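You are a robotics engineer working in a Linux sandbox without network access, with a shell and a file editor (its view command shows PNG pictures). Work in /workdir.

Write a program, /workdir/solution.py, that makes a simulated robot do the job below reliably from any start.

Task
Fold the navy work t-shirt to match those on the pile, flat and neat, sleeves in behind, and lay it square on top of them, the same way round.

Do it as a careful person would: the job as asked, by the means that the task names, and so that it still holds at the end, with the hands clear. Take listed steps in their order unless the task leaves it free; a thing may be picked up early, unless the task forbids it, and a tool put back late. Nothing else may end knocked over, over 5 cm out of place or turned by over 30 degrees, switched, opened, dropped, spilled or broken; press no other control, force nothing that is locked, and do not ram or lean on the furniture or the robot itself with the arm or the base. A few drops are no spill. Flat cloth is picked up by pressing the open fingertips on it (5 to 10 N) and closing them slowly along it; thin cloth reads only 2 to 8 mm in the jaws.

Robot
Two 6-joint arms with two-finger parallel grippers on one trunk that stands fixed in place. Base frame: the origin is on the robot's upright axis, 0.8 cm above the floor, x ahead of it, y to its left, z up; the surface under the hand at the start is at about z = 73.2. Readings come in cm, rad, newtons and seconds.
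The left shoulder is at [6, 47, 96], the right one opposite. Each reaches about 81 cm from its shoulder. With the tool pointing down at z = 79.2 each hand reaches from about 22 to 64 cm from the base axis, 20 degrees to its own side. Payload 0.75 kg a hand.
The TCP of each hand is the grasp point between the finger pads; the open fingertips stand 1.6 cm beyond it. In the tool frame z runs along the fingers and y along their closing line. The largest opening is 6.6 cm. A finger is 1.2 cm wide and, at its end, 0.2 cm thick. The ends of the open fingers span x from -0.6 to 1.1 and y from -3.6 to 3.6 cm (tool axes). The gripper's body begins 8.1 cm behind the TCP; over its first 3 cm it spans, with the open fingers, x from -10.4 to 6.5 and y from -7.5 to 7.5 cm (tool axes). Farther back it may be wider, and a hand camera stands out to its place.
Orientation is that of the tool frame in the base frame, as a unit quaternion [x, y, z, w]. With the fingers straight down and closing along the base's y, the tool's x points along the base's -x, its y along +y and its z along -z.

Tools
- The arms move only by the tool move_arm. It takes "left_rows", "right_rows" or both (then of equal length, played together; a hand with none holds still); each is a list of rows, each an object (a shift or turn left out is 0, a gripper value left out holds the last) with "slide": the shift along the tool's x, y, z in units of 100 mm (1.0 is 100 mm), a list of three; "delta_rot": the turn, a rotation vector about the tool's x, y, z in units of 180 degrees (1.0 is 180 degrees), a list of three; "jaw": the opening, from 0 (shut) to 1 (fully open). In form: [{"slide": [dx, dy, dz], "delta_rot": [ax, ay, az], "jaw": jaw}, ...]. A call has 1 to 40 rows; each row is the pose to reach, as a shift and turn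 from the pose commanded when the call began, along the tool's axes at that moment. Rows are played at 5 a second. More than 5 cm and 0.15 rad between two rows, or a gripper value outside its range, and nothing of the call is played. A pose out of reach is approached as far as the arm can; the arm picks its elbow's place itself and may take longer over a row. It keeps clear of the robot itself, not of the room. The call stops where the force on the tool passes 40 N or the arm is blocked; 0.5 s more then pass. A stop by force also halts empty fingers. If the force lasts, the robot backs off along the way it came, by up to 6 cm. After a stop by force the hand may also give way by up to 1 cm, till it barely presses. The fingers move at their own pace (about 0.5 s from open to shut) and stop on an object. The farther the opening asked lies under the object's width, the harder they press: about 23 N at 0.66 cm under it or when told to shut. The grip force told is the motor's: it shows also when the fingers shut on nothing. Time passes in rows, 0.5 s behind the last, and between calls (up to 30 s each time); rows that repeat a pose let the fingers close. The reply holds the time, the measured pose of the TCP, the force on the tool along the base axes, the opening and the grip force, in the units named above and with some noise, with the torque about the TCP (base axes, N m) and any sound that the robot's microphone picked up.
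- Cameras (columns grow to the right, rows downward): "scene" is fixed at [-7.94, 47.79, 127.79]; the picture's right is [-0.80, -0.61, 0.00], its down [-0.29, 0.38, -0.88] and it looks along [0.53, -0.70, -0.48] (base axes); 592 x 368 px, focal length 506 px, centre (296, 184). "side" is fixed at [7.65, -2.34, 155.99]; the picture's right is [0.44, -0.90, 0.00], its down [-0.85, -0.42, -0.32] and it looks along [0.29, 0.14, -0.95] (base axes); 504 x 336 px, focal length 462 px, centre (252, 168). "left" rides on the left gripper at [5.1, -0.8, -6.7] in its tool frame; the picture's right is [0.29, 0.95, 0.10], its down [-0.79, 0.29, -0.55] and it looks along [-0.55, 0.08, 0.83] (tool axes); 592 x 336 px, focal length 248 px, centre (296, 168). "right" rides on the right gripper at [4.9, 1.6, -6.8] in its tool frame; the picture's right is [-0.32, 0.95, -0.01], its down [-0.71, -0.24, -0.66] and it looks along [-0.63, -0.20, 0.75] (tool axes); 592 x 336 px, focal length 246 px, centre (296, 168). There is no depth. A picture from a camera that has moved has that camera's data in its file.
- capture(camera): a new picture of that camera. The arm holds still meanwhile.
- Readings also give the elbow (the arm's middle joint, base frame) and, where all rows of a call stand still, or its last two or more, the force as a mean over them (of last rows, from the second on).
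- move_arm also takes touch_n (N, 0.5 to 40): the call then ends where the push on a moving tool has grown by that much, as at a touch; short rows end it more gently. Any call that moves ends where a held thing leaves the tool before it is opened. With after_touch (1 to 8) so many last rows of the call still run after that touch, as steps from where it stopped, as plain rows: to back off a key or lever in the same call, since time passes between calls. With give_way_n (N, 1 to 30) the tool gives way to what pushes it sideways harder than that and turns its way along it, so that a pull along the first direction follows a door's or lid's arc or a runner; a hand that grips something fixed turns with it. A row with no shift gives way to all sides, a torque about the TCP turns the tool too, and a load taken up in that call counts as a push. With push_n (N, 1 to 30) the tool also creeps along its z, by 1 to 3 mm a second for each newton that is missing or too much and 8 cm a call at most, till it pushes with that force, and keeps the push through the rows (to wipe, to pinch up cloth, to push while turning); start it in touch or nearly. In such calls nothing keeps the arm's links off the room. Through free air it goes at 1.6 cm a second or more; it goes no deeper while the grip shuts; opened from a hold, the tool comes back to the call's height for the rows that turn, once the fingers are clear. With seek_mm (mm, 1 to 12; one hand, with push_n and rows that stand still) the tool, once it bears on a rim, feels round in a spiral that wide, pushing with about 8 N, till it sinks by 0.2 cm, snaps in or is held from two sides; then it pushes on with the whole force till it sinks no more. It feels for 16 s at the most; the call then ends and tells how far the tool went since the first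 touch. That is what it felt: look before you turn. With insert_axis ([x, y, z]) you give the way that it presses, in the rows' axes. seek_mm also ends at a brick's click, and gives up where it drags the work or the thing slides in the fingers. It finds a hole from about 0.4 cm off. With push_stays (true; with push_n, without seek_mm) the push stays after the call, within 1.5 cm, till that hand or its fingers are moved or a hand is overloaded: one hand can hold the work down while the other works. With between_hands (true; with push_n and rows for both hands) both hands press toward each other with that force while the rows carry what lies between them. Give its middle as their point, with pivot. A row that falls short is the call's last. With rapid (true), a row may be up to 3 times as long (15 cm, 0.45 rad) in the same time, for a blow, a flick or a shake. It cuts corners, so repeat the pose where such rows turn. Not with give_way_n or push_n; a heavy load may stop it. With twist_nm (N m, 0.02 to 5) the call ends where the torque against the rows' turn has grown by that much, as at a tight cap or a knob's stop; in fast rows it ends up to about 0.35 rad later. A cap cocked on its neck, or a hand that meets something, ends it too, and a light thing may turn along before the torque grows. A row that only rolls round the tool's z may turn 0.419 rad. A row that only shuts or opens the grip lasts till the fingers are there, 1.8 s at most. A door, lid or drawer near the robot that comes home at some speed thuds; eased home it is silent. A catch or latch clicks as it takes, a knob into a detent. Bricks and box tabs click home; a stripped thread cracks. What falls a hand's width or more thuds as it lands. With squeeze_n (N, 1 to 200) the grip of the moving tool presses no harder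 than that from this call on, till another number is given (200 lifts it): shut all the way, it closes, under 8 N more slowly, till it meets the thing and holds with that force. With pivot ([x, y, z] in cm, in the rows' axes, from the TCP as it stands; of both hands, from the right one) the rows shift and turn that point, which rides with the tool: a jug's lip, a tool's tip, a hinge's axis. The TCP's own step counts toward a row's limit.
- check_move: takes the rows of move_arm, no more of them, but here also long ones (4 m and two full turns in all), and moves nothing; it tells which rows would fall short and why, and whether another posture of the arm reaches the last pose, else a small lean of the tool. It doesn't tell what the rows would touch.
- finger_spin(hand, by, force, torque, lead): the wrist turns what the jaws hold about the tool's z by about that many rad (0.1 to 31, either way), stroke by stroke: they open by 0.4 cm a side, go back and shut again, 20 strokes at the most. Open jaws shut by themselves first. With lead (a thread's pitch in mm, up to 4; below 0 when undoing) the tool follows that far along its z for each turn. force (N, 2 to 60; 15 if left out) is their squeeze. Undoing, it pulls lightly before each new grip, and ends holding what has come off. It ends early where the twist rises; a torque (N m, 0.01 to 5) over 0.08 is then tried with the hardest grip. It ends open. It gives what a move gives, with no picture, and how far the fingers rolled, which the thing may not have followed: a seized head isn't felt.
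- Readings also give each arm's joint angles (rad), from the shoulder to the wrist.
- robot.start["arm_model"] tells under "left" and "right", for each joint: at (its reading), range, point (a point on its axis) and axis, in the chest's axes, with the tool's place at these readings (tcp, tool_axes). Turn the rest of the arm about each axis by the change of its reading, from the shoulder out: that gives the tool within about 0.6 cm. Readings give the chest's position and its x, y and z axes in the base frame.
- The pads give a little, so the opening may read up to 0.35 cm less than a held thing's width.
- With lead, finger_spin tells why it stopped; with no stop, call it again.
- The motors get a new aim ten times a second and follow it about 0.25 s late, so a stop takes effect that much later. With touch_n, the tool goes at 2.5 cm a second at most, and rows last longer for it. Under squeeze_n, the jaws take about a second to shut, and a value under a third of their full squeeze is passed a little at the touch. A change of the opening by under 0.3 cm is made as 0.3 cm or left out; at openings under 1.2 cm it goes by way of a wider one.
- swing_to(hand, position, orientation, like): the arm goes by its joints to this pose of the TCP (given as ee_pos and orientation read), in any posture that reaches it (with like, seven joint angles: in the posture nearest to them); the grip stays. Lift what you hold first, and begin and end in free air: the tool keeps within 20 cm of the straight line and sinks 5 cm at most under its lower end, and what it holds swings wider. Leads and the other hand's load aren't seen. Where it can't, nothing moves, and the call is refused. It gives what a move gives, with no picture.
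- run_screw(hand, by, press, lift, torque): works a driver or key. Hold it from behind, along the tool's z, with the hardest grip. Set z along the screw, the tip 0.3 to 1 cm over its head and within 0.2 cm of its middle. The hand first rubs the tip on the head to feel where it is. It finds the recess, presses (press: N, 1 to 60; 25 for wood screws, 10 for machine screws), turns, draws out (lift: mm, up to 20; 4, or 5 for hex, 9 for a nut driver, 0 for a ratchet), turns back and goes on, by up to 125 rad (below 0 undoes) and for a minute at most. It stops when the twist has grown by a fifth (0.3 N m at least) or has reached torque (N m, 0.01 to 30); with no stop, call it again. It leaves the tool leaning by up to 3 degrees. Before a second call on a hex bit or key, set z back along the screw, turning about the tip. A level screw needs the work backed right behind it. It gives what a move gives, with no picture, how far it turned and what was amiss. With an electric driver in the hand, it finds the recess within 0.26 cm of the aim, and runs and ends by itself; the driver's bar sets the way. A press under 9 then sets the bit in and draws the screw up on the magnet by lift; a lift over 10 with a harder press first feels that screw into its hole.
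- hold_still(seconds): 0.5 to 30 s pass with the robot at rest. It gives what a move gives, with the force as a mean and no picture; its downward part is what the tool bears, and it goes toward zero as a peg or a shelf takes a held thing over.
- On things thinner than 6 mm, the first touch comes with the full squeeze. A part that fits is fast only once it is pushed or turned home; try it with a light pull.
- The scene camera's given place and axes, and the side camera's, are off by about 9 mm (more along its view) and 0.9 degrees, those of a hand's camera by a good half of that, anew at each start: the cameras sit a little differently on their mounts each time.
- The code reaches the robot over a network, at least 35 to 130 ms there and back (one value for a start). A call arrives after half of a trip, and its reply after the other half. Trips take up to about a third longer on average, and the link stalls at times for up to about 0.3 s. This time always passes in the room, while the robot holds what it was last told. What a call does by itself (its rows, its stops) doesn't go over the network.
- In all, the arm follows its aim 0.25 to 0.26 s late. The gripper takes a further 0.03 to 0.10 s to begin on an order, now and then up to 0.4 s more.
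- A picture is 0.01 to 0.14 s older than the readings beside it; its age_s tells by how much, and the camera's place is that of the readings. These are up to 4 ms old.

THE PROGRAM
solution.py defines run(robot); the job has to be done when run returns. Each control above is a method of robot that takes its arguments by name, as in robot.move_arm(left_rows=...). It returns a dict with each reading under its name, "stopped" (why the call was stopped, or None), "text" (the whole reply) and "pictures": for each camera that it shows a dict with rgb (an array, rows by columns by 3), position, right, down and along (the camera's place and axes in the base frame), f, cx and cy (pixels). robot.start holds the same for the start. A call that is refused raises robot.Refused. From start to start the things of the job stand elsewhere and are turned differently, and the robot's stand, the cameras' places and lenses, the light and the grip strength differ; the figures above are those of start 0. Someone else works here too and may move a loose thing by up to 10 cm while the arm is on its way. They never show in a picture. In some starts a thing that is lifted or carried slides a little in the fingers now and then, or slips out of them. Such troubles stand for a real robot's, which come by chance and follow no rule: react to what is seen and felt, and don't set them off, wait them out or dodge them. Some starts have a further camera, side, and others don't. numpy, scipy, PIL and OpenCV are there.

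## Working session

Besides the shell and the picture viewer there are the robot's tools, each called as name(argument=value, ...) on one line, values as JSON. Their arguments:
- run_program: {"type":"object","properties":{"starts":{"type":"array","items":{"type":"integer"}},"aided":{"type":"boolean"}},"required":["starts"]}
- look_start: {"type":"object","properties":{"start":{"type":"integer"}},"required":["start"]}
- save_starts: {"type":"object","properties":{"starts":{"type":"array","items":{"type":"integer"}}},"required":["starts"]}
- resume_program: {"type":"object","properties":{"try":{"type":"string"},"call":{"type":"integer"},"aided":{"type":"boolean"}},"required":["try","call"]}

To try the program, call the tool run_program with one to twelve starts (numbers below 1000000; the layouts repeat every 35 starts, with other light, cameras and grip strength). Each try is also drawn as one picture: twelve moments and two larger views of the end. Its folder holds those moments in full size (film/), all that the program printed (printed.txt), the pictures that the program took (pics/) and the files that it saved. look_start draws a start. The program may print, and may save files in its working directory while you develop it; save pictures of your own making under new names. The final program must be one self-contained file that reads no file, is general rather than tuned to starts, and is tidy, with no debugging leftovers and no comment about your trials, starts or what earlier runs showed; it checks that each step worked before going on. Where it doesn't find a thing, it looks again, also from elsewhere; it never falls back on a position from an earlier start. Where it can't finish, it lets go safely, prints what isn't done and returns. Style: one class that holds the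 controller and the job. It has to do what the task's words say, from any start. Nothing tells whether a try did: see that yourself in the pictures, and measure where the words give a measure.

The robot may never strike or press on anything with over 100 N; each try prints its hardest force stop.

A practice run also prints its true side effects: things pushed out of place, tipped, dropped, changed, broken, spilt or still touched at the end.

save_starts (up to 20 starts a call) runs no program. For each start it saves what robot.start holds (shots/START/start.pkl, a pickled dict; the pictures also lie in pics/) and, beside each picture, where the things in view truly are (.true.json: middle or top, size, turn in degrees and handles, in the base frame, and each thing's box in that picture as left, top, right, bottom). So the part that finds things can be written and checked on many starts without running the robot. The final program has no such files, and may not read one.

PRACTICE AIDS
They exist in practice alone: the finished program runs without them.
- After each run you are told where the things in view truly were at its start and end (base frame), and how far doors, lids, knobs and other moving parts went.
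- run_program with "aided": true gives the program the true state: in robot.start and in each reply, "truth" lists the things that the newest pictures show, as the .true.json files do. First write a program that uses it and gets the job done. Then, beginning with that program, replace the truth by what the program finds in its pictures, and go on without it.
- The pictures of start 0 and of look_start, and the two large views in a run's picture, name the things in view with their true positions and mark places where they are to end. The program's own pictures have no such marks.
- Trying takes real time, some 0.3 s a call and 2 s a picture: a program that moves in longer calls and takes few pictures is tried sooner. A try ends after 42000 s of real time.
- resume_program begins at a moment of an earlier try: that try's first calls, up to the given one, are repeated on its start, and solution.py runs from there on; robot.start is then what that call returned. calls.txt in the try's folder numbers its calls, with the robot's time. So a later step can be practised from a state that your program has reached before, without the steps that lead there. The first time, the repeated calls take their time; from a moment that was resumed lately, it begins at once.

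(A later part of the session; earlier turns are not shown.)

```bash
cd /workdir && cat src/5_job.py src/9_debug.py src/var.json tools/build.sh
```

```text
    # ---------------------------------------------------------------- the job

    def survey(self):
        """Looks over the table from many sides, calibrates on that, and measures table and pile."""
        self.mark('survey')  #D
        views = []
        for hand in HANDS:
            self.swing(hand, (30, 45 * SIDE[hand], 113.4), attitude(0.), 0.)
            views.append(self.shoot(hand))
        fixed = [self.shoot(camera) for camera in ('scene', 'side') if camera in self.robot.start['pictures']]
        for hand in HANDS:
            for x, y, z, yaw, lean in ((35, 35, 116.4, -45., 0.), (42, 30, 114.4, -90., 0.), (42, 20, 104.4, -90., 15.),
                                       (34, 12, 104.4, 0., 15.), (39.5, 8, 93.5, 0., 20.), (41.5, 40, 108.4, 0., 15.)):
                yaw *= SIDE[hand]
                self.swing(hand, (x, y * SIDE[hand], z), attitude(yaw, lean, yaw + 180), yaw)
                views.append(self.shoot(hand))
        if not self.calibrate(views + fixed):
            raise Setback('the pictures do not fit together')
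        self.edge = self.find_edge(views)
        if not self.measure_pile(views[1:2] + views[-6:]):
            raise Setback('the pile is not in sight')
        cloth, bare, _ = self.chart(views)
        self.home, self.heap = self.pile, places(self.beside_pile(cloth)).mean(0)
        free = places(cv2.erode(np.uint8(bare), disk(3.5)))
        spot = free[np.linalg.norm(free - (36, -22), axis=1).argmin()]
        top = self.feel(offset(self.pile[0], self.pile[1], -8), 4)
        self.table = self.feel(spot, 0)
        self.height = top - self.table
        log('table', self.table, 'height', self.height, 'edge', self.edge.c, 'heap', self.heap); self.truth()  #D
        return views

    def find_pile(self, middle, angle, height=2.5):
        """Looks where the pile is, starting from where it should be."""
        views = []
        for ahead in (-7, 3):
            views += self.look({'right': offset(middle, angle, ahead, -2)}, 44)
            *pose, fit = self.match_pile(views, middle, angle, height)
            log('pile', pose[0], '%.1f fit %.2f' % (pose[1], fit)); self.truth(0)  #D
            if fit > 0.55:
                self.pile = tuple(pose)
                return views
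        raise Setback('the pile is not in sight')

    def off_dock(self, pose):
        """How far the pile is from where both hands reach it; up to 1 is near enough."""
        shift = offset(*pose, -self.size[0] / 2) - offset(*DOCK, -self.size[0] / 2)
        return np.hypot(np.linalg.norm(shift) / 4, (pose[1] - DOCK[1]) / 17)

    def pull(self, grip):
        """For a pull at a point of the pile's top toward the dock: its cost, its ends and the pose that it gives."""
        start, end = offset(*self.pile, *grip), offset(*DOCK, *grip)
        skew, arm = wrap(self.pile[1] + bearing(grip) - bearing(end - start)), np.linalg.norm(grip)
        fade = np.exp(-np.linalg.norm(end - start) * arm / (arm ** 2 + PULL_RADIUS ** 2))
        angle = self.pile[1] - skew + 2 * np.degrees(np.arctan(fade * np.tan(np.radians(skew) / 2)))
        pose = offset(end, angle, *-grip), angle
        bad = sum(posture('right', np.r_[p, self.table + self.height], 0., self.table + self.height)[1] for p in (start, end))
        return self.off_dock(pose) + max(abs(skew) - 125, 0) / 5 + 10 * bad, start, end, pose

    def fetch_pile(self, pin):
        """Pulls the pile to where both hands reach it, while the left hand keeps the shirt in its place."""
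        self.mark('fetch')  #D
        self.go({'right': [(36, -22, 28)]})
        self.press({'left': (pin, 20.)}, level=False)
        grips = [g * (self.size / 2 - 3.5) for g in itertools.product(np.linspace(-1, 1, 5), repeat=2) if 1 in np.abs(g)]
        for _ in range(7):
            _, start, end, pose = min(map(self.pull, grips), key=lambda plan: plan[0])
            log('stroke', self.pile, pose, start, end)  #D
            self.press({'right': (start, 0.)}, self.height, jaw=0.2, level=False)
            end = end + unit(end - start)
            self.go({'right': [(*end, self.aim['right'][0][2] - self.table)]}, step=3)
            self.go({'right': [(*end, 14)]})
            self.find_pile(*pose)
            if self.off_dock(self.pile) < 1:
                self.go({'left': [(*pin, 12)]})
                return
        raise Setback('the pile does not slide to its place')

    def push(self, start, end):
        """The way (x, y, yaw) of finger tips that push the pile along an arc between two poses, and its cost."""
        shift, turn = end[0] - start[0], end[1] - start[1]
        way = wrap(bearing(shift) - start[1] - turn / 2)
        lever = PUSH_RADIUS ** 2 * np.radians(turn) * np.sinc(turn / 360) / (np.linalg.norm(shift) + 0.01)
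        face = np.clip(90 * round(way / 90), -90, 90)
        back, half = self.size[::-1 if face else 1] / 2
        ahead, left = heading(way - face)
        aside = -(lever + back * left) / max(ahead, 0.1)
        grip = offset((0, 0), face, -back, np.clip(aside, 4.5 - half, half - 4.5))
        poses = [arc(start, end, t) for t in np.linspace(0, 1, 7)]
        path = np.array([(*offset(*pose, *grip), pose[1] + face) for pose in poses])
        out = path[:, :2] - SHOULDER['right'][:2]
        faults = [abs(aside) - half + 3.5, (abs(way - face) - 22) / 3, np.linalg.norm(out, axis=1).max() - 60,
                  27 - path[:, 0].min(), (abs(bearing(out.T) - path[:, 2]).max() - 160) / 3]
        return path, 20 + np.linalg.norm(np.diff(path[:, :2], axis=0), axis=1).sum() + 30 * np.maximum(faults, 0).sum()

    def return_pile(self):
        """Pushes the pile back to its place, stroke by stroke, looking after each where it has got to."""
        self.mark('return')  #D
        for _ in range(6):
            shift, turn = self.home[0] - self.pile[0], self.home[1] - self.pile[1]
            if np.linalg.norm(shift) < 2.5 and abs(turn) < 10:
                return
            plans = [(self.home, *self.push(self.pile, self.home))]
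            for *aside, share in itertools.product(range(-12, 13, 2), range(-12, 13, 2), (0.2, 0.35, 0.5, 0.65, 0.8)):
                via = self.home[0] - shift / 2 + aside, self.home[1] - share * turn
                if via[0][1] > self.home[0][1] - 5 and via[0][0] > self.edge(via[0][1]) + 17:
                    path, cost = self.push(self.pile, via)
                    plans.append((via, path, cost + self.push(via, self.home)[1]))
            end, path, cost = min(plans, key=lambda plan: plan[2])
            log('stroke', self.pile, end, 'cost %.0f' % cost, path[[0, -1]].ravel())  #D
            first, last = ((*offset(p, p[2], -5.5),) for p in path[[0, -1]])
            self.go({'right': [(*first, 18, path[0, 2]), (*first, 2), *((x, y, 2, yaw) for x, y, yaw in path),
                               (*last, 3), (*last, 18)]}, step=3, jaw=1)
            self.find_pile(*end, 5)
        raise Setback('the pile does not slide to its place')

    def over(self, place, height):
        """The point at that height over a place, or higher where the pile is in the way."""
        gap = max(abs(local(place, *self.pile)) - self.size / 2)
        return *place, max(height, (self.height + 2.5) * (gap < 5))

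    def spread(self, views):
        """Lifts the shirt by the corners of its hem, and lays its lower half flat and face up, the hem farthest."""
        self.mark('spread')  #D
        close = self.look({h: self.heap + (-8, 14 * SIDE[h]) for h in HANDS})
        try:
            corners = self.hem_corners(close)
        except Setback:
            corners = self.hem_corners(views + close)
        log('corners', corners); self.truth()  #D
        yaw = bearing(corners['left'] - corners['right']) - 90
        self.pinch({h: (offset(corners[h], yaw, max(0.6, 20.3 - corners[h][0]), -0.4 * SIDE[h]), yaw) for h in HANDS}, 0.6)
        drop, axis = np.array([max(25., self.edge(8) + 2), 8.]), -5.
        length = min(var('len', 47), 73.5 - drop[0])

        def both(points, twist):
            return {h: [(*self.over(offset(drop, axis, ahead, (HEM / 2 - 1) * SIDE[h]), z),
                         axis + twist * SIDE[h] * np.clip((70 - z) / 25, 0, 1)) for ahead, z in points] for h in HANDS}

        zig = var('zig', 0)
        self.carry(both([(9, 35), (2, 70), (-zig, 72)], 0), hold=2)
        self.carry(both([(2 * zig, 59), (-zig, var('low', 43)), (length - 4, 4), (length, 2)], 80), step=3.5)
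        self.let_go({h: np.array([0.5, 0.5 * SIDE[h]]) for h in HANDS})
        return {h: offset(drop, axis, length, HEM / 2 * SIDE[h]) for h in HANDS}

    def fold_in_half(self, corners):
        """Lifts the shirt at the middle of each side, and lays it down with its lower half beneath."""
        self.mark('half')  #D
        views = self.look({h: corners[h] - (14, 2 * SIDE[h]) for h in HANDS})
        self.spy(); self.truth()  #D
        ends = self.waist(views, corners)
        self.pinch({h: (ends[h], -90. * SIDE[h]) for h in HANDS}, var('op1', 0.7), 0.2)
        half = np.linalg.norm(ends['left'] - ends['right']) / 2 + var('taut1', 0.2)
        neck, axis = np.array([max(29., self.edge(0) + 4), var('neck', 1.)]), 8.

        def both(points):
            return {h: [(*self.over(offset(neck, axis, ahead, half * SIDE[h]), z), axis - 90 * SIDE[h])
                        for ahead, z in points] for h in HANDS}

        self.carry(both([(6, 18), (-2, 40), (-4, 42)]), hold=2)
        self.spy('scene')  #D
        self.carry(both([(-2, 38), (11, 27), (32, 3), (35, 1.5)]), step=3.5)
        self.let_go({h: np.array([0.5, 0.5 * SIDE[h]]) for h in HANDS})
        return neck, offset(neck, axis, 35.5, HEM / 2)

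    def fold_sides(self, neck, corner):
        """Hangs the shirt from one fold line, and lays it on the pile, out and back, so that both sides end up beneath."""
        self.mark('sides')  #D
        views = self.look({'left': corner + (-8, -6), 'right': neck + (4, 4)})
        self.spy(); self.truth()  #D
        tip, shoulder, waist = self.fold_line(views, neck, corner)
        span = np.linalg.norm(waist - shoulder) + var('taut2', 0.3)
        self.fetch_pile(shoulder + (1, -4))
        self.mark('sides')  #D
        waist = self.fold_line(self.look({'left': corner + (-8, -6), 'right': neck + (4, 4)}), neck, corner)[2]
        self.spy(); self.truth()  #D
        axis = bearing(waist - shoulder)
        self.go({'left': [(*waist - (4, 0), 16, axis - 180)]})
        self.pinch({'left': (waist, self.easy_yaw('left', waist, axis - 180)),
                    'right': (shoulder, self.easy_yaw('right', shoulder, axis))}, enough=0.47)
        end, out = offset(*self.pile, -2.1, var('near', 0.9) - self.size[1] / 2), self.pile[1] + 90
        start = (shoulder + waist) / 2
        stages = [(start + t * (end - start), axis + k * (out + 90 - axis), z)
                  for t, k, z in ((0.1, 0.15, 20), (0.4, 0.5, 46), (1, 1, 55 + self.height))]
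        self.carry({h: [(*offset(middle, angle, SIDE[h] * span / 2), z, angle - 180 * (h == 'left'))
                        for middle, angle, z in stages] for h in HANDS}, hold=3)
        self.spy('side', 'scene'); self.truth()  #D
        turn = {'left': self.size[1] + var('tl', 2.), 'right': self.size[1] + var('tr', 3.5)}

        def both(points):
            return {h: [(*offset(end, out, ahead + k * turn[h], SIDE[h] * span / 2), z + k * turn[h] + self.height)
                        for k, ahead, z in points] for h in HANDS}

        self.carry(both([(0, 4, 52), (1, 4, -5), (1, -7, -0.5), (1, -12, -6), (0, 3, 4.5), (0, 0, 2)]), step=3.2)
        self.spy('side', 'scene')  #D
        self.let_go({h: offset((0, 0), out, 0, 0.7 * SIDE[h]) for h in HANDS})
        self.mark('check')  #D
        self.go({'left': [(30, 30, 30, 0)], 'right': [(*self.aim['right'][0][:2], 26, 30)]})
        self.match_pile(self.look({'right': offset(*self.pile, -7)}, 44) + self.look({'right': offset(*self.pile, 7)}, 44), *self.pile, 5); self.spy('side', 'scene'); self.truth()  #D

    def run(self):
        try:
            self.fold_sides(*self.fold_in_half(self.spread(self.survey())))
            self.return_pile()
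            self.spy('side', 'scene'); self.truth()  #D
        except (Setback, self.robot.Refused) as trouble:
            print(f'Not done: {trouble}')
            log('TROUBLE', trouble); self.spy('side', 'left', 'right')  #D


def run(robot):
    ShirtFolder(robot).run()


import os, pickle, time, traceback, json
np.set_printoptions(precision=2, suppress=True, linewidth=160)
LIVE = '/runs/' in os.getcwd() or 'mock' in os.getcwd()
LOG = open('log.txt', 'w') if LIVE else None
def log(*a): print(*a, file=LOG, flush=True)
START = int(os.getcwd().split('start')[-1].split('_')[0]) if 'start' in os.getcwd() else -1
_V = json.load(open('/workdir/src/var.json')) if os.path.exists('/workdir/src/var.json') else {}
VAR = {**_V.get('all', {}), **_V.get(str(START), {})}
def var(name, default): return VAR.get(name, default)


class Tap:
    def __init__(s, robot): s.r = robot; s.start = robot.start; s.Refused = robot.Refused; s.n = 0; s.things = {}; s.see(robot.start)
    def see(s, r):
        for t in sorted(r.get('truth') or [], key=lambda t: t.get('centre', [0, 0, 0])[2]): s.things[t['name'][:4]] = t
    def __getattr__(s, k):
        def f(**kw):
            r = getattr(s.r, k)(**kw); s.n += 1; s.see(r); return r
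        return f


class Debug(ShirtFolder):
    def __init__(s, robot):
        s.t0 = time.time(); s.views = []; s.nshow = 0; s.stage = ''; s.im = None; s.out = ''
        super().__init__(Tap(robot))
    def mark(s, name):
        s.stage = name; log(f'=== {name} t={s.state["time_s"]:.1f} real={time.time()-s.t0:.0f} #{s.robot.n}')
        if var('stop', '') == name: raise KeyboardInterrupt
    def rep(s, what, hands):
        o = f"[{time.time()-s.t0:5.0f} t={s.state['time_s']:.1f} #{s.robot.n}] {s.state['stopped'] or ''}"
        for h in hands:
            o += f" | {h[0]} {(s.tip(h)-s.table*UP).round(1)} e={(-s.lag(h)).round(1)} ln={np.degrees(np.arccos(min(1,-s.aim[h][1][2,2]))):.0f} F={np.round(s.state[h+'_force']).astype(int)} w={s.state[h+'_gripper_width']}"
        log(' '.join(o.split()))
    def trial(s, near, far):
        s.mark('trial')
        combos = list(itertools.product((0.3, 1.1, 2.2, 4.), (0.5, 1.), (4, 14), (0, 1)))
        order = np.concatenate([np.random.RandomState(k).permutation(32) for k in range(4)])
        axis = bearing(far - near)
        plan = [{'left': (far, -1, 0), 'right': (near, 1, 0)}, {'left': (far, -1, 25)}, {'left': (near, 1, 25)}, {'left': (far, -1, 9), 'right': (near, 1, -8)}, {'left': (near, 1, 14)}, {'left': (far, -1, 17)}]
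        for k, where in enumerate(plan):
            inset, opening, force, slow = combos[order[(var('trial', 0) - 1) * len(plan) + k]]
            spots = {h: (offset(p, axis, sg * inset, dy), axis) for h, (p, sg, dy) in where.items()}
            try:
                if 'right' not in spots: s.go({'right': [(33, -15, 16)]})
                s.press(spots, jaw=opening, force=force)
                pre = {h: (s.state[h + '_force'][2], s.tip(h)[2] - s.table, np.degrees(s.amend(h, s.reading(h), 1)[1][2, 1])) for h in spots}
                t0 = s.state['time_s']
                js = np.linspace(opening, 0, 2 + int(10 * opening * slow))[1:]
                s.state.update(s.robot.move_arm(**{h + '_rows': [{'slide': [0.002 * slow * (i % 2) * (i < len(js) - 1), 0, 0], 'jaw': float(j)} for i, j in enumerate(js)] for h in spots}, squeeze_n=200))
                s.rep('', list(spots))
                w0 = {h: s.state[h + '_gripper_width'] for h in spots}; t1 = s.state['time_s']
                low = {h: s.aim[h] for h in spots}
                s.glide({h: [(low[h][0] + 6 * UP, low[h][1])] for h in spots})
                for h in spots:
                    s.shoot(h); log('TRIAL', START, k, h, where[h][1], inset, opening, force, slow, 'F %.0f z %.1f roll %.1f' % pre[h], 'dt %.1f' % (t1 - t0), 'w', w0[h], s.state[h + '_gripper_width'], s.robot.n)
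                s.glide({h: [(low[h][0] + 1.0 * UP, low[h][1])] for h in spots})
                s.glide({h: [(low[h][0] + 1.0 * UP, low[h][1])] * 2 + [(low[h][0] + 8 * UP, low[h][1])] for h in spots}, jaw=0.5)
            except Setback as e: log('trial', e)
        s.spy(); raise KeyboardInterrupt
    def keep(s, view, cam):
        view.update(cam=cam, n=s.robot.n, stage=s.stage, things=dict(s.robot.things))
        os.makedirs('v', exist_ok=True)
        pickle.dump(dict(view={k: v for k, v in view.items() if k != 'rgb'}, me={k: v for k, v in vars(s).items() if k not in ('robot', 'state', 'views', 'im')}), open(f'v/{s.robot.n:03d}_{cam}.pkl', 'wb'))
    def spy(s, *cams):
        for c in cams or ('side',):
            if c in s.robot.start['pictures']: s.shoot(c)
    def truth(s, shirt=1):
        t = s.robot.things.get('navy', {}) if shirt else {}; p = s.robot.things.get('fold', {})
        log('truth', *[f'{k}={t[k]}'.replace(', ', ',') for k in t if k not in ('name', 'box')], 'pile', p.get('centre'), p.get('yaw', -90) + 90)
    def show(s, views, height, cloth, light):
        S = W = 0
        for v in views[-4:]:
            im = s.flatten(v, np.float32(v['rgb']), height); n, l = s.colours(v, height)
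            if l.sum() < 50: continue
            w = (n | l) / (1 + (((np.indices(n.shape)[::-1].transpose(1, 2, 0) * CELL + ORIGIN - v['position'][:2]) ** 2).sum(2) / 200)) ** 6 + 1e-9 * (im.sum(2) > 0)
            S = S + im / np.median(im[l][::9], 0) * w[..., None]; W = W + w
        im = np.uint8(255 * np.clip(1.5 * S / (W + 1e-20)[..., None], 0, 1))[..., ::-1].copy()
        im[cloth & ~ndimage.binary_erosion(cloth)] = (0, 200, 0)
        s.im = im; s.nshow += 1; s.dots([])
    def dots(s, pts, colour=(0, 0, 255), closed=False):
        P = [tuple(np.rint((np.asarray(p)[:2] - ORIGIN) / CELL).astype(int).tolist()) for p in pts]
        if closed: cv2.polylines(s.im, [np.array(P)], True, colour, 1)
        else:
            for p in P: cv2.circle(s.im, p, 2, colour, -1)
        cv2.imwrite(f'{s.out}c{s.nshow:02d}_{s.stage}.png', s.im.transpose(1, 0, 2)[::-1, ::-1])


def run(robot):
    job = Debug(robot); log('VAR', VAR)
    try: job.run()
    except KeyboardInterrupt: pass
    except Exception: log(traceback.format_exc()); raise
{"all": {}, "5": {"zig": 0, "d": 31, "tl": 2, "tr": 3.5}, "3": {"zig": 2.5, "d": 32.3, "tl": 2, "tr": 3.5}, "26": {"zig": 0, "d": 33.6, "tl": 4, "tr": 5}, "9": {"zig": 2.5, "d": 31, "tl": 4, "tr": 5}, "30": {"zig": 0, "d": 32.3, "tl": 2, "tr": 3.5}, "28": {"zig": 2.5, "d": 33.6, "tl": 2, "tr": 3.5}, "21": {"zig": 0, "d": 31, "tl": 4, "tr": 5}, "2": {"zig": 2.5, "d": 32.3, "tl": 4, "tr": 5}, "1": {"zig": 0, "d": 33.6, "tl": 2, "tr": 3.5}, "7": {"zig": 2.5, "d": 31, "tl": 2, "tr": 3.5}, "10": {"zig": 0, "d": 32.3, "tl": 4, "tr": 5}, "23": {"zig": 2.5, "d": 33.6, "tl": 4, "tr": 5}}#!/bin/bash
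# build.sh [final]
cd /workdir
if [ "$1" = final ]; then cat src/[1-8]_*.py | grep -v '#D$' > solution.py; else cat src/[1-9]_*.py > solution.py; fi
cat src/[1-9]_*.py > /workdir/tools/dbg.py
python3 -m py_compile solution.py
```

```bash
cd /workdir && cat tools/ed.py tools/off.py tools/pk.py tools/cm.py tools/raw.py tools/res.py; ls runs | tail -30; ls runs/025_start5 runs/025_start5/v
```

```text
def sub(f,*pairs):
    p='/workdir/src/'+f;s=open(p).read()
    for a,b in zip(pairs[::2],pairs[1::2]):
        assert s.count(a)==1,(f,a,s.count(a));s=s.replace(a,b)
    open(p,'w').write(s)
def put(f,start,end,text):
    p='/workdir/src/'+f;s=open(p).read();a=s.index(start);b=s.index(end,a+1) if end else len(s)
    open(p,'w').write(s[:a]+text+s[b:])
import sys,glob,pickle,numpy as np,cv2
sys.path.insert(0,'/workdir/tools')
import dbg;from dbg import *
from crop import load
def job(view,out='/tmp/off_'):
    J=Debug.__new__(Debug);J.__dict__.update(view['me']);J.out=out;J.nshow=0;J.im=None;J.show=lambda *a:None;J.dots=lambda *a,**k:None;return J
def draw(J): del J.show,J.dots
# pk.py cols RUN:STAGE:CAM[:index] ... : packet seen from above in the true pile's frame, with the pile's true box
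import sys,cv2,numpy as np
sys.path.insert(0,'/workdir/tools')
from crop import load,grid
from scipy.spatial.transform import Rotation
def view(v,c,yaw,z,res=7,H=25):
    me=v['me'];ch=v['levers']@me['errors'];ax=Rotation.from_rotvec(ch[:3]).apply([v['right'],v['down'],v['along']])
    K=np.array([[v['f'],0,v['cx']],[0,v['f'],v['cy']],[0,0,1]]);a=np.radians(yaw)
    u=np.array([np.cos(a),np.sin(a),0]);w=np.array([-np.sin(a),np.cos(a),0])
    P=np.c_[-w/res,-u/res,np.r_[c[:2],z]+H*(u+w)-v['position']-ch[3:]]
    im=cv2.warpPerspective(v['rgb'],K@ax@P,(2*H*res,2*H*res),flags=cv2.INTER_CUBIC|cv2.WARP_INVERSE_MAP)
    im=np.uint8(np.clip(im[...,::-1]*(330/np.percentile(v['rgb'].reshape(-1,3),90,axis=0)[::-1]),0,255)).copy()
    cv2.rectangle(im,(int((H-14.3)*res),int((H-18.6)*res)),(int((H+14.3)*res),int((H+18.6)*res)),(0,0,255),1)
    return im
if __name__=='__main__':
    ims=[]
    for s in sys.argv[2:]:
        r,st,c,*i=s.split(':');V=load(r.replace('_','_start',1),st,[c])
        if not V:continue
        v=V[int(i[0]) if i else -1];p=v['things']['fold']
        im=view(v,np.array(p['centre']),p['yaw']+90,p['centre'][2]+2.2);cv2.putText(im,r+' '+c,(2,12),0,0.45,(0,0,255),1);ims.append(im)
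    grid(ims,int(sys.argv[1]))
# cm.py out run pattern x0 x1 y0 y1 scale cols starts...  : montage of crops of the chart pictures
import sys,glob,cv2,numpy as np
sys.path.insert(0,'/workdir/tools')
from mont import mont
out,run,pat=sys.argv[1:4];x0,x1,y0,y1,sc=map(float,sys.argv[4:9]);cols=int(sys.argv[9])
ims=[];lab=[]
for s in sys.argv[10:]:
  for p in pat.split(','):
    p,_,k=p.partition(':')
    f=sorted(glob.glob(f'/workdir/runs/{run}_start{s}/c*_{p}.png'))
    if not f: continue
    im=cv2.imread(f[int(k or 0)])
    r0=int(440-(x1-6)/.2);r1=int(440-(x0-6)/.2);c0=int(750-(y1+80)/.2);c1=int(750-(y0+80)/.2)
    ims.append(im[max(r0,0):r1,max(c0,0):c1]);lab.append(s+' '+p)
cv2.imwrite(out,mont(ims,cols,sc,lab))
# raw.py cols scale RUN:STAGE:CAM[:index] ...   raw pictures -> view/a.png
import sys,cv2,numpy as np
sys.path.insert(0,'/workdir/tools')
from crop import load
from mont import mont
ims=[];lab=[]
for s in sys.argv[3:]:
    r,st,c,*i=s.split(':');V=load(r.replace('_','_start'),st,[c])
    for k in ([int(j) for j in i[0].split(',')] if i else range(len(V))):
        if k>=len(V): continue
        im=np.float32(V[k]['rgb'][...,::-1]);im=np.uint8(255*np.clip(im/np.percentile(im,97),0,1)**0.6)
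        ims.append(im);lab.append(f'{r} {st} {k}')
cv2.imwrite('/workdir/view/a.png',mont(ims,int(sys.argv[1]),float(sys.argv[2]),lab))
# res.py RUN [stage]: true box of the shirt relative to the pile at the last truth of a stage
import sys,glob,re,ast,numpy as np
np.set_printoptions(precision=1,suppress=True,linewidth=200)
def truths(f):
    st='';out=[]
    for l in open(f):
        if l.startswith('==='): st=l.split()[1]
        if l.startswith('truth') and 'corners=' in l:
            d={k:ast.literal_eval(v) for k,v in re.findall(r'(\w+)=(\S+)',l)}
            m=re.search(r'pile (\[.*\]) (\S+)',l)
            if m: d['pile']=np.array(ast.literal_eval(m[1]));d['yaw']=float(m[2])
            out.append((st,d))
    return out
if __name__=='__main__':
  for f in sorted(glob.glob(f'/workdir/runs/{sys.argv[1]}_start*/log.txt')):
    T=[d for s,d in truths(f) if s==(sys.argv[2] if len(sys.argv)>2 else 'check')]
    if not T: continue
    d=T[-1];a=np.radians(d['yaw']);R=np.array([[np.cos(a),-np.sin(a),0],[np.sin(a),np.cos(a),0],[0,0,1]])
    c=(np.array(d['corners'])-d['pile'])@R;o=(np.array(d['own_corners'])-d['pile'])@R;n=(np.array(d['neck'])-d['pile'])@R
    e=[c[1,:2]-c[0,:2],c[2,:2]-c[1,:2]];e.sort(key=lambda v:-abs(v[0])/np.linalg.norm(v))
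    print(f.split('start')[1][:-8].rjust(4),'L %.1f W %.1f turn %.0f'%(np.linalg.norm(e[0]),np.linalg.norm(e[1]),np.degrees(np.arctan(e[0][1]/e[0][0]))),'mid',c.mean(0)[:2],'top %.1f'%(d['top_z']-d['pile'][2]),'neck',n[:2],'hem',o[0],o[1],'slv',o[2,:2],o[3,:2],d['lies_open'])
023_start28
023_start3
023_start30
023_start5
023_start7
023_start9
024_start1
024_start10
024_start2
024_start21
024_start23
024_start26
024_start28
024_start3
024_start30
024_start5
024_start7
024_start9
025_start1
025_start10
025_start2
025_start21
025_start23
025_start26
025_start28
025_start3
025_start30
025_start5
025_start7
025_start9
runs/025_start5:
c01_survey.png
c02_survey.png
c03_survey.png
c04_spread.png
c05_half.png
c06_sides.png
c07_fetch.png
c08_sides.png
c09_check.png
c10_return.png
calls.txt
film
film.png
log.txt
pics
printed.txt
solution.py
v

runs/025_start5/v:
002_left.pkl
004_right.pkl
005_scene.pkl
006_side.pkl
008_left.pkl
010_left.pkl
012_left.pkl
014_left.pkl
016_left.pkl
018_left.pkl
020_right.pkl
022_right.pkl
024_right.pkl
026_right.pkl
028_right.pkl
030_right.pkl
043_left.pkl
044_right.pkl
052_left.pkl
053_right.pkl
054_side.pkl
060_scene.pkl
064_left.pkl
065_right.pkl
066_side.pkl
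075_right.pkl
078_left.pkl
079_right.pkl
080_side.pkl
095_side.pkl
096_scene.pkl
098_side.pkl
099_scene.pkl
103_right.pkl
105_right.pkl
106_side.pkl
107_scene.pkl
111_right.pkl
112_side.pkl
113_scene.pkl
```

```bash
cd /workdir && cat tools/mock.py; cut -c1-260 runs/025_start30/log.txt | sed -n 20,140p
```

```text
# kinematic dry run with faked perception: python3 tools/mock.py START
import sys,os,pickle,numpy as np,glob,json
from scipy.spatial.transform import Rotation as Rot
S=int(sys.argv[1]);os.makedirs(f'/tmp/mock_start{S}',exist_ok=True);os.chdir(f'/tmp/mock_start{S}')
ns={};exec(open('/workdir/dev/base.py').read(),ns);sys.path.insert(0,'/workdir/tools')
import dbg;from dbg import *
D=pickle.load(open(f'/tmp/new{S}.pkl','rb'))
class Refused(Exception):pass
class Robot:
    Refused=Refused
    def __init__(s):
        s.start=D['start'];s.p={h:np.array(s.start[h+'_ee_pos']) for h in HANDS};s.R={h:Rot.from_quat(s.start[h+'_orientation']).as_matrix() for h in s.p};s.w={h:6.6 for h in s.p};s.t=0;s.floor=0;s.q={}
    def reply(s):
        r=dict(stopped=None,text='',time_s=s.t,pictures={})
        for h in s.p:
            r[h+'_ee_pos']=s.p[h].tolist();r[h+'_orientation']=Rot.from_matrix(s.R[h]).as_quat().tolist()
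            r[h+'_force']=[0,0,max(0,20*(D['zt']+s.floor+0.6-s.p[h][2]-1.6*s.R[h][2,2]))];r[h+'_gripper_width']=s.w[h];r[h+'_grip_force']=0
        return r
    def swing_to(s,hand,position,orientation,**k):
        s.p[hand]=np.array(position);s.R[hand]=Rot.from_quat(orientation).as_matrix();s.t+=1.5;s.q.pop(hand,0)
        if not ns['ok'](hand,s.p[hand],s.R[hand]):print('swing unreachable',hand,position)
        return s.reply()
    def capture(s,camera): return dict(pictures={camera:s.start['pictures'][camera]})
    def hold_still(s,seconds): s.t+=seconds;return s.reply()
    def move_arm(s,left_rows=None,right_rows=None,**k):
        assert not(left_rows and right_rows) or len(left_rows)==len(right_rows)
        B={h:(s.p[h],s.R[h]) for h in HANDS};n=len(left_rows or right_rows);assert 1<=n<=40;gap=99
        for i in range(n):
            for h,rows in(('left',left_rows),('right',right_rows)):
                if not rows:continue
                r=rows[i];p0,R0=B[h];p=p0+R0@np.array(r.get('slide',[0,0,0]))*10;R=R0@Rot.from_rotvec(np.array(r.get('delta_rot',[0,0,0]))*np.pi).as_matrix()
                m=3 if k.get('rapid') else 1
                assert np.linalg.norm(p-s.p[h])<=5*m,('step',h,p,s.p[h])
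                assert Rot.from_matrix(R@s.R[h].T).magnitude()<=0.15*m,'turn'
                q,d=ns['ik'](h,p,R)
                if q is None or abs(q).max()>3.0 or q[1]>1.21 or q[-2]>2.18:print(J.stage,'limit',h,p.round(1),q,d)
                elif h in s.q and abs(q-s.q[h]).max()>0.5:print(J.stage,'jump',h,p.round(1),s.q[h],q)
                if q is not None:s.q[h]=q
                s.p[h],s.R[h]=p,R
                if 'jaw' in r:s.w[h]=max(0.25,6.6*r['jaw'])
            a,b=[s.p[h]+(np.vstack([HULL,[[8,0,-8],[0,0,0]]])+[0,0,TIP])@s.R[h].T for h in HANDS];g=np.linalg.norm(a[:,None]-b,axis=2)
            if g.min()<gap: gap=g.min();where=(i,n,np.unravel_index(g.argmin(),g.shape)[0].item(),np.unravel_index(g.argmin(),g.shape)[1].item(),*[(s.p[h].round(),s.R[h][:,2].round(1)) for h in HANDS])
        if gap<4:print(J.stage,'hands close',round(gap,1),str(where).replace('array',''))
        s.t+=0.5+0.2*n
        return s.reply()
R=Robot()
class Fake(Debug):
    def keep(s,*a):pass
    def show(s,*a):pass
    def dots(s,*a,**k):pass
    def calibrate(s,v):s.table=D['zt'];return True
    def V(s):
        s.errors=D['errors'];return [p for p in D['V'] if p['cam'] in HANDS]
    def chart(s,v,h=.4):
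        o=Debug.chart(s,s.V(),h);s.errors=0*s.errors;return o
    def press(s,spots,height=0.,*a,**k):
        R.floor=height if height>2 else 0;return Debug.press(s,spots,height,*a,**k)
    def match_pile(s,v,m,a,h=0):return np.array(m),a,1
    def fold_line(s,v,n,c):return offset(n,8,-1,7),offset(n,8,5.8,13.7),offset(c,8,-2.5,-9.7)
    def waist(s,v,c):return {h:c[h]-(32,2.2*SIDE[h]) for h in HANDS}
exec(open('/workdir/tools/mock_extra.py').read()) if os.path.exists('/workdir/tools/mock_extra.py') else 0
J=Fake(R);J.run();print('done t=',round(R.t,1));os.system("grep -E '!!|===|TROU|^stroke' log.txt | head -40")
[ 33 t=28.5 #32] | r [ 37.5 -38.1 4.6] e=[ 0. -0.2 -0.1] ln=0 F=[1 0 1] w=1.29
[ 33 t=29.3 #33] | r [ 37.5 -38.1 4.1] e=[ 0. -0.2 -0.1] ln=0 F=[1 0 1] w=1.29
[ 34 t=30.1 #34] | r [ 37.5 -38.1 3.6] e=[ 0.1 -0.2 -0. ] ln=0 F=[ 0 -1 4] w=1.29
[ 36 t=31.1 #35] | r [ 37.6 -38. 3.4] e=[ 0.1 -0.1 0.2] ln=0 F=[-3 -1 18] w=1.29
[ 38 t=32.6 #36] | r [ 36.6 -38.3 12.8] e=[-0.8 -0.2 -1.2] ln=0 F=[-1 0 -3] w=1.29
[ 39 t=34.6 #37] | r [ 36.2 -20.1 2.4] e=[-0.2 -0.1 -0.2] ln=0 F=[0 1 1] w=1.29
[ 40 t=35.8 #38] | r [ 36.2 -20.1 0.4] e=[-0.3 -0.2 -0.3] ln=0 F=[0 0 1] w=1.29
[ 41 t=36.6 #39] | r [ 36.3 -20. -0.1] e=[-0.2 -0.1 -0.3] ln=0 F=[0 0 2] w=1.29
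[ 41 t=37.4 #40] | r [ 36.3 -20. -0.1] e=[-0.2 -0.1 0.2] ln=0 F=[-3 -2 13] w=1.29
[ 42 t=38.8 #41] | r [ 35.5 -20.6 12.4] e=[-0.9 -0.6 -1.6] ln=0 F=[ 0 0 -2] w=1.29
table 73.69562732790018 height 3.5216628324729555 edge [ 0.08 23.88] heap [45.66  3.75]
truth centre=[46.3,2.4,75.4] corners=[[58.5,-9.5,74.9],[50.9,28.0,73.8],[30.8,16.9,74.1],[42.6,-18.7,74.5]] top_z=80.5 own_corners=[[33.7,-12.7,73.8],[30.8,16.9,74.1],[52.6,25.9,74.1],[49.2,-16.4,76.1]] lies_open=0.32 neck=[59.4,6.5,74.5] pile [46.8, -39.6, 76
=== spread t=38.8 real=42 #41
[ 43 t=41.1 #42] | l [34.7 20.7 31.2] e=[-0.2 0.3 -0.8] ln=15 F=[-4 4 -2] w=6.61 | r [ 33.4 -15.6 31.3] e=[ 0.1 -0.3 -0.7] ln=10 F=[-3 -4 -2] w=6.58
corners {'left': array([30.65, 16.34]), 'right': array([ 33.32, -12.63])}
truth centre=[46.3,2.4,75.4] corners=[[58.5,-9.5,74.9],[50.9,28.0,73.8],[30.8,16.9,74.1],[42.6,-18.7,74.5]] top_z=80.5 own_corners=[[33.7,-12.7,73.8],[30.8,16.9,74.1],[52.6,25.9,74.1],[49.2,-16.4,76.1]] lies_open=0.32 neck=[59.4,6.5,74.5] pile [46.8, -39.6, 76
[ 48 t=43.8 #45] | l [31.5 16.3 1.8] e=[ 0.2 0.3 -0.2] ln=0 F=[1 0 0] w=3.99 | r [ 34. -12.6 1.7] e=[ 0.1 -0.4 -0.3] ln=0 F=[0 1 2] w=3.99
[ 63 t=45.0 #46] | l [31.3 16.1 -0. ] e=[ 0.2 0.2 -0.2] ln=0 F=[0 1 4] w=3.99 | r [ 33.8 -12.4 -0. ] e=[-0. -0.5 -0.2] ln=0 F=[-3 -3 7] w=3.95
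[ 76 t=45.7 #47] | l [31.3 16. -0.1] e=[0.2 0.2 0.1] ln=0 F=[-1 4 11] w=3.95
[ 89 t=46.5 #48] | r [ 33.8 -12.4 -0. ] e=[ 0. -0.5 0.1] ln=0 F=[-4 -6 15] w=3.92
[ 114 t=48.1 #49] | l [30.9 16.4 1.6] e=[-0.2 0.6 -1.3] ln=0 F=[ 3 -2 -2] w=0.24 | r [ 33.3 -12.9 1.1] e=[-0.5 -1. -1.7] ln=0 F=[ 1 0 -2] w=0.17
PINCH spread 0 {'left': 0.24, 'right': 0.17}
[ 179 t=53.2 #50] | l [28.9 30. 71.3] e=[ 0.5 -0.2 -0.7] ln=66 F=[ 2 -1 5] w=0.24 | r [ 25.1 -13.1 70.6] e=[ 0.5 1.1 -1.4] ln=72 F=[ 0 -1 -4] w=0.17
[ 272 t=61.3 #51] | l [74.8 25.7 0.9] e=[-0.5 -0.3 -1.1] ln=42 F=[1 0 2] w=0.21 | r [ 70.7 -17.9 0.9] e=[-0.7 0.3 -1.1] ln=38 F=[-2 0 1] w=0.17
[ 302 t=63.2 #52] | l [74.8 26.5 6. ] e=[-1. -0.1 -4. ] ln=40 F=[ 0 -1 -2] w=3.01 | r [ 71.3 -18.7 6.9] e=[-0.6 0.1 -3.1] ln=38 F=[ 9 4 -1] w=2.97
=== half t=63.2 real=302 #52
[ 307 t=67.4 #53] | l [48.9 30.1 30.1] e=[ 0.2 0.1 -1.9] ln=10 F=[ 2 0 -1] w=6.61 | r [ 46. -24. 30.2] e=[ 0.2 -0.1 -1.8] ln=10 F=[-1 -1 -2] w=6.54
truth centre=[40.1,5.7,72.2] corners=[[72.2,-20.0,75.1],[76.7,26.7,74.5],[24.7,37.6,69.3],[22.1,-26.3,71.2]] top_z=75.9 own_corners=[[71.4,-19.0,75.5],[76.7,26.7,74.5],[23.5,35.4,69.7],[21.2,-24.5,68.1]] lies_open=0.75 neck=[24.5,7.3,56.5] pile [46.8, -39.6, 7
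waist left hem 1.3 +-0.2 side -1.0 +-0.1 [44.23 26.58]
waist right hem 0.4 +-0.1 side 1.4 +-0.0 [ 39.54 -15.64]
[ 310 t=70.6 #57] | l [44.2 27. 1.8] e=[ 0. 0.4 -0.2] ln=0 F=[0 1 1] w=4.58 | r [ 39.3 -16.2 1.8] e=[-0.2 -0.6 -0.2] ln=0 F=[0 0 0] w=4.65
[ 321 t=71.8 #58] | l [44.1 26.8 -0.1] e=[-0.1 0.5 -0.2] ln=0 F=[-3 1 8] w=4.58 | r [ 39.5 -15.8 0.2] e=[-0.2 -0.5 0. ] ln=0 F=[-4 -3 10] w=4.65
[ 388 t=74.8 #59] | l [43.6 26.9 1.6] e=[-0.6 0.6 -1.6] ln=0 F=[ 3 -1 -2] w=0.38 | r [ 39. -16.1 1.4] e=[-0.7 -0.8 -1.7] ln=0 F=[ 2 2 -2] w=0.32
PINCH half 0 {'left': 0.38, 'right': 0.32}
[ 440 t=78.4 #60] | l [22.2 21.5 40.9] e=[ 0.2 -0.1 -1.1] ln=0 F=[ 0 1 -3] w=0.38 | r [ 28.1 -20.6 40.5] e=[ 0.1 0.2 -1.5] ln=0 F=[ 0 0 -4] w=0.32
[ 525 t=83.4 #62] | l [60. 27. 0.6] e=[-0.7 -0.1 -0.9] ln=0 F=[-8 3 3] w=0.38 | r [ 66. -14.8 0.7] e=[-0.6 0.6 -0.8] ln=26 F=[-8 -4 5] w=0.32
[ 559 t=85.2 #63] | l [60.1 27.7 6.7] e=[-1. 0.1 -2.8] ln=0 F=[ 1 0 -2] w=3.01 | r [ 66.4 -15.8 6.5] e=[-0.7 0. -3. ] ln=28 F=[ 8 5 -2] w=3.01
=== sides t=85.2 real=559 #63
[ 566 t=88.2 #64] | l [47. 26.1 30. ] e=[ 0.1 0.1 -2. ] ln=10 F=[ 0 1 -2] w=6.61 | r [27.2 -6.2 31.1] e=[ 0. -0.1 -0.9] ln=10 F=[-2 -6 -3] w=6.61
truth centre=[49.2,3.9,74.6] corners=[[67.1,-17.5,74.7],[60.6,29.5,75.0],[32.9,25.1,74.5],[40.3,-21.2,73.8]] top_z=78.2 own_corners=[[40.3,-21.2,73.8],[33.9,25.0,73.8],[38.9,30.6,75.4],[46.7,-24.3,74.6]] lies_open=0.48 neck=[30.6,0.6,73.8] pile [46.8, -39.6, 7
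fold line [27.09  7.59] [60.71 28.98] [33.49 14.48] [59.49 18.88] axis 3.5 waist from tip [35.51  9.32]
=== fetch t=88.2 real=567 #67
[ 569 t=90.5 #68] | r [ 36.1 -21.8 26.9] e=[ 0.1 0.2 -1.1] ln=0 F=[2 2 1] w=6.61
[ 570 t=92.9 #69] | l [34.5 10.7 1.6] e=[-0. 0.2 -0.4] ln=0 F=[1 0 1] w=0.0
[ 583 t=94.1 #70] | l [34.5 10.8 -0. ] e=[ 0. 0.5 -0.2] ln=0 F=[-2 3 8] w=0.0
stroke (array([ 45.26, -39.79]), np.float64(-12.528793334960938)) (array([ 47.97, -22.02]), np.float64(-55.14510399375986)) [ 31.04 -36.63] [ 39.65 -10.07]
[ 632 t=96.8 #71] | r [ 31. -36.7 5.6] e=[-0.1 -0. 0.1] ln=0 F=[0 0 1] w=1.33
[ 655 t=98.0 #72] | r [ 31.1 -36.6 3.6] e=[-0.1 0. -0. ] ln=0 F=[-1 0 8] w=1.33
[ 712 t=100.6 #73] | r [ 40.3 -10.4 3.5] e=[ 0.3 -1.3 -0.2] ln=0 F=[-4 -8 10] w=1.26
[ 741 t=102.0 #74] | r [39.4 -9.9 11.6] e=[-0.6 -0.7 -2.4] ln=0 F=[-1 -1 -2] w=1.33
[ 780 t=104.0 #75] | r [ 36.3 -21.9 34.4] e=[-0.1 0.3 -1.6] ln=10 F=[-1 0 -2] w=6.58
pile [ 46.67 -22.97] -57.3 fit 1.03
truth pile [47.9, -23.4, 76.6] -59.0
[ 816 t=105.9 #77] | l [34.1 11.2 10.1] e=[-0.4 0.7 -1.9] ln=0 F=[ 0 0 -2] w=0.0
=== sides t=105.9 real=816 #77
[ 820 t=108.2 #78] | l [46.6 26. 31. ] e=[-0.3 0. -1. ] ln=10 F=[-7 3 -3] w=6.58 | r [27.2 -6.2 31.2] e=[-0. -0. -0.8] ln=10 F=[-4 -6 -3] w=6.58
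fold line [29.61  9.47] [58.23 32.7 ] [34.89 17.26] [58.54 22.5 ] axis 12.2 waist from tip [33.53  6.64]
truth centre=[51.8,8.4,75.0] corners=[[70.6,-10.7,74.7],[58.1,33.0,75.0],[31.6,24.7,74.4],[57.7,-14.0,74.0]] top_z=78.5 own_corners=[[53.0,-5.5,73.8],[32.5,24.8,73.8],[36.9,30.9,75.1],[57.0,-12.5,74.9]] lies_open=0.36 neck=[38.2,7.0,76.9] pile [47.9, -23.4, 76
[ 824 t=113.2 #82] | l [53.9 22.6 14.9] e=[-0.6 0.1 -1.1] ln=0 F=[-6 4 -1] w=6.58
[ 833 t=115.8 #83] | l [58. 22.4 1.3] e=[-0.6 -0.1 -0.7] ln=0 F=[ 1 -1 2] w=6.58 | r [33.6 14. 1.9] e=[ 0.1 -0.5 -0.7] ln=35 F=[0 2 1] w=6.58
[ 856 t=117.0 #84] | l [58.3 22.4 -0. ] e=[-0.6 -0.2 -0.2] ln=0 F=[-8 3 10] w=6.58 | r [33.8 14.4 0.7] e=[ 0.4 -0.5 -0.1] ln=35 F=[-2 -6 8] w=6.58
[ 1007 t=123.7 #85] | l [57.9 22.7 0.5] e=[-1.1 0.1 -2.7] ln=0 F=[ 5 -3 -1] w=0.59 | r [33.6 13.7 1. ] e=[ 0.2 -1.2 -2.8] ln=35 F=[ 3 7 -3] w=0.38
PINCH sides 0 {'left': 0.59, 'right': 0.38}
[ 1023 t=124.5 #86] | r [33.5 14.1 1. ] e=[ 0.1 -0.8 -1.2] ln=35 F=[1 2 0] w=6.61
[ 1051 t=126.1 #87] | r [33.4 14. 1.6] e=[-0. -0.5 -1.1] ln=35 F=[0 2 0] w=6.61
[ 1072 t=127.3 #88] | r [33.8 14.5 0.6] e=[ 0.3 -0.3 -0.1] ln=35 F=[-1 -6 10] w=6.61
[ 1134 t=130.5 #89] | r [33.8 13.9 0.9] e=[ 0.3 -1. -2.9] ln=35 F=[ 3 8 -3] w=0.42
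PINCH sides 1 {'right': 0.42}
[ 1157 t=131.8 #90] | r [33.6 14.2 0.8] e=[ 0.1 -0.6 -1.5] ln=35 F=[0 0 0] w=6.61
[ 1181 t=133.2 #91] | r [33.5 14.1 1.9] e=[-0. -0.4 -0.7] ln=35 F=[1 0 1] w=6.61
[ 1202 t=134.4 #92] | r [33.7 14.4 0.6] e=[ 0.2 -0.4 -0.1] ln=35 F=[-3 -7 8] w=6.61
[ 1214 t=135.2 #93] | r [33.8 14.6 0.7] e=[ 0.3 -0.2 0.3] ln=35 F=[-3 -7 10] w=6.61
[ 1228 t=136.0 #94] | r [33.9 14.7 0.6] e=[ 0.4 -0.1 0.6] ln=35 F=[-2 -7 12] w=6.61
[ 1353 t=142.7 #95] | r [33.8 13.9 0.7] e=[ 0.2 -0.9 -2.3] ln=35 F=[2 5 0] w=0.49
PINCH sides 2 {'right': 0.49}
[ 1478 t=149.7 #96] | l [ 28.1 -17.3 56.3] e=[ 0.6 -0.4 -2.2] ln=88 F=[ 0 5 -6] w=0.59 | r [ 42.3 -38.6 57.4] e=[ 0.4 0.8 -1.1] ln=36 F=[-1 3 -2] w=0.42
truth centre=[35.4,-27.2,115.0] corners=[[45.2,-43.3,131.5],[32.4,-14.3,96.9],[21.9,-19.2,127.8],[42.7,-46.3,115.8]] top_z=134.4 own_corners=[[33.8,-37.7,99.0],[40.5,-35.8,119.0],[33.9,-31.7,113.0],[44.6,-31.7,87.7]] lies_open=0.1 neck=[42.5,-43.8,123.4] pile 
[ 1626 t=157.9 #99] | l [ 28.4 -16.2 5. ] e=[ 0.9 0.7 -0.5] ln=24 F=[0 4 4] w=0.59 | r [ 41.7 -38.9 5.1] e=[-0.2 0.5 -0.5] ln=0 F=[4 3 1] w=0.45
[ 1826 t=164.6 #102] | l [ 27.1 -15.6 10. ] e=[-0. 0.8 -3.5] ln=24 F=[ 3 -5 -2] w=2.97 | r [ 41.4 -40.1 12.1] e=[-0.9 -0.1 -1.4] ln=0 F=[-1 0 -3] w=2.94
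=== check t=164.6 real=1826 #102
[ 1841 t=167.8 #103] | l [30.5 29.9 29.3] e=[ 0.5 -0.1 -0.7] ln=0 F=[ 3 -1 1] w=2.97 | r [ 41.8 -40.1 24.6] e=[-0.5 -0.1 -1.4] ln=0 F=[ 0 1 -2] w=2.94
[ 1842 t=169.6 #104] | r [ 36.9 -22.1 35.3] e=[-0. -0.3 -0.7] ln=10 F=[-4 -4 -3] w=6.61
[ 1843 t=171.1 #106] | r [ 42.9 -31.7 35. ] e=[-0.5 0. -1. ] ln=10 F=[-5 -2 -2] w=6.61
truth centre=[46.0,-20.6,79.0] corners=[[65.6,-26.9,78.7],[51.8,-3.0,81.3],[25.9,-14.5,77.8],[40.3,-43.9,78.8]] top_z=83.5 own_corners=[[51.4,-27.5,78.2],[50.0,-30.7,77.8],[49.4,-23.5,79.1],[53.2,-26.8,77.7]] lies_open=0.3 neck=[51.5,-39.7,77.8] pile [47.9, -2
=== return t=171.1 real=1845 #109
stroke (array([ 46.67, -22.97]), np.float64(-57.345103993759864)) (array([ 49.96, -29.38]), np.float64(-34.9369486643604)) cost 67 [ 33.23 -10.13 -57.35  32.65 -22.64 -34.94]
[ 1891 t=179.9 #110] | r [ 27.8 -20.1 16.8] e=[-0.3 -0.6 -1.2] ln=0 F=[ 0 0 -2] w=6.61
[ 1893 t=182.3 #111] | r [ 36.1 -30.6 35.4] e=[-0.3 0. -0.6] ln=10 F=[-4 -1 -3] w=6.61
pile [ 49.96 -29.53] -36.2 fit 0.92
truth pile [52.3, -27.3, 76.6] -34.0
stroke (array([ 49.96, -29.53]), np.float64(-36.236948664360405)) (array([ 45.26, -39.79]), np.float64(-12.528793334960938)) cost 42 [  53.06  -14.7  -126.24   42.12  -24.96 -102.53]
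[ 1940 t=191.7 #113] | r [ 42.9 -20.4 2.2] e=[ -0.4 -0.8 -15.8] ln=0 F=[-3 -3 1] w=6.61
[ 1944 t=193.5 #114] | r [ 43. -20.4 16. ] e=[-0.4 -0.8 -2. ] ln=0 F=[ 0 0 -2] w=6.61
[ 1946 t=197.3 #115] | r [ 33.5 -41. 35. ] e=[-0.1 0.1 -1. ] ln=15 F=[ 0 0 -2] w=6.61
pile [ 43.81 -42.69] -14.1 fit 1.04
truth pile [45.1, -40.6, 76.6] -13.0
stroke (array([ 43.81, -42.69]), np.float64(-14.128793334960937)) (array([ 45.26, -39.79]), np.float64(-12.528793334960938)) cost 23 [ 38.78 -55.65  75.87  40.6  -52.88  77.47]
[ 1974 t=205.2 #117] | r [ 38.8 -58. 16.7] e=[-0.6 0.3 -1.3] ln=0 F=[ 0 1 -2] w=6.61
[ 1975 t=207.8 #118] | r [ 33.4 -41.3 35.4] e=[-0.2 -0.2 -0.6] ln=15 F=[-4 -2 -2] w=6.61
pile [ 44.16 -41.39] -13.5 fit 1.05
truth pile [45.5, -39.3, 76.6] -11.0
truth centre=[42.2,-38.7,79.0] corners=[[60.0,-28.2,78.6],[32.8,-22.3,80.3],[24.4,-49.9,78.1],[55.4,-58.6,78.4]] top_z=82.6 own_corners=[[51.0,-39.4,78.2],[52.4,-42.5,77.8],[46.5,-38.1,79.0],[51.6,-37.6,77.7]] lies_open=0.3 neck=[60.0,-47.5,77.8] pile [45.5, -
```

```bash
cd /workdir && python3 tools/res.py 025; python3 tools/pk.py 4 $(for s in 5 3 9 30 21 1 7 10; do echo 025_$s:check:right:0; done)
```

```text
   1 L 31.0 W 25.6 turn 10 mid [-2.2  0.9] top 4.6 neck [14.8 -2.3] hem [12.2 11.   1.1] [11.9 -5.4  1.4] slv [-1.   2.6] [6.6 1.5] 0.3
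  10 L 31.8 W 27.6 turn 4 mid [-3.2  0.7] top 5.3 neck [15.4 -1.4] hem [8.9 9.  1.2] [10.  -5.9  1.9] slv [0.5 1.1] [ 3.8 -0. ] 0.3
  21 L 29.3 W 29.5 turn 0 mid [0.6 1.2] top 6.4 neck [17.6 -5.2] hem [10.8 10.4  2.2] [ 9.  -4.7  2.1] slv [2.7 0.6] [7.7 2.7] 0.32
   3 L 31.0 W 26.0 turn 4 mid [-0.4  1.1] top 5.8 neck [16.9 -0.2] hem [11.8  7.5  1.1] [11.3 -4.4  1.2] slv [3.9 4.2] [8.7 1.2] 0.29
  30 L 27.6 W 28.3 turn -1 mid [-2.2 -1. ] top 6.9 neck [15.8 -5.3] hem [5.3 0.9 1.6] [ 7.3 -2.   1.2] slv [0.9 1.2] [5.6 2.8] 0.3
   5 L 35.7 W 22.6 turn 7 mid [-1.4 -0.8] top 7.1 neck [16.8 -5.5] hem [5.3 0.9 1.6] [ 5.5 -2.5  2.5] slv [1.1 1.7] [ 7.3 -1.7] 0.31
   7 L 32.7 W 29.2 turn -8 mid [0.2 1.7] top 6.0 neck [17.4 -6.4] hem [1.7 5.2 1.6] [-3.7  9.   2.3] slv [2.7 2. ] [9.4 3.3] 0.34
   9 L 29.7 W 28.7 turn 2 mid [-2.2  0.8] top 6.3 neck [16.7 -3. ] hem [2.8 3.9 1.6] [ 5.5 -3.1  1.9] slv [3.4 4.5] [7.2 2.6] 0.33
```

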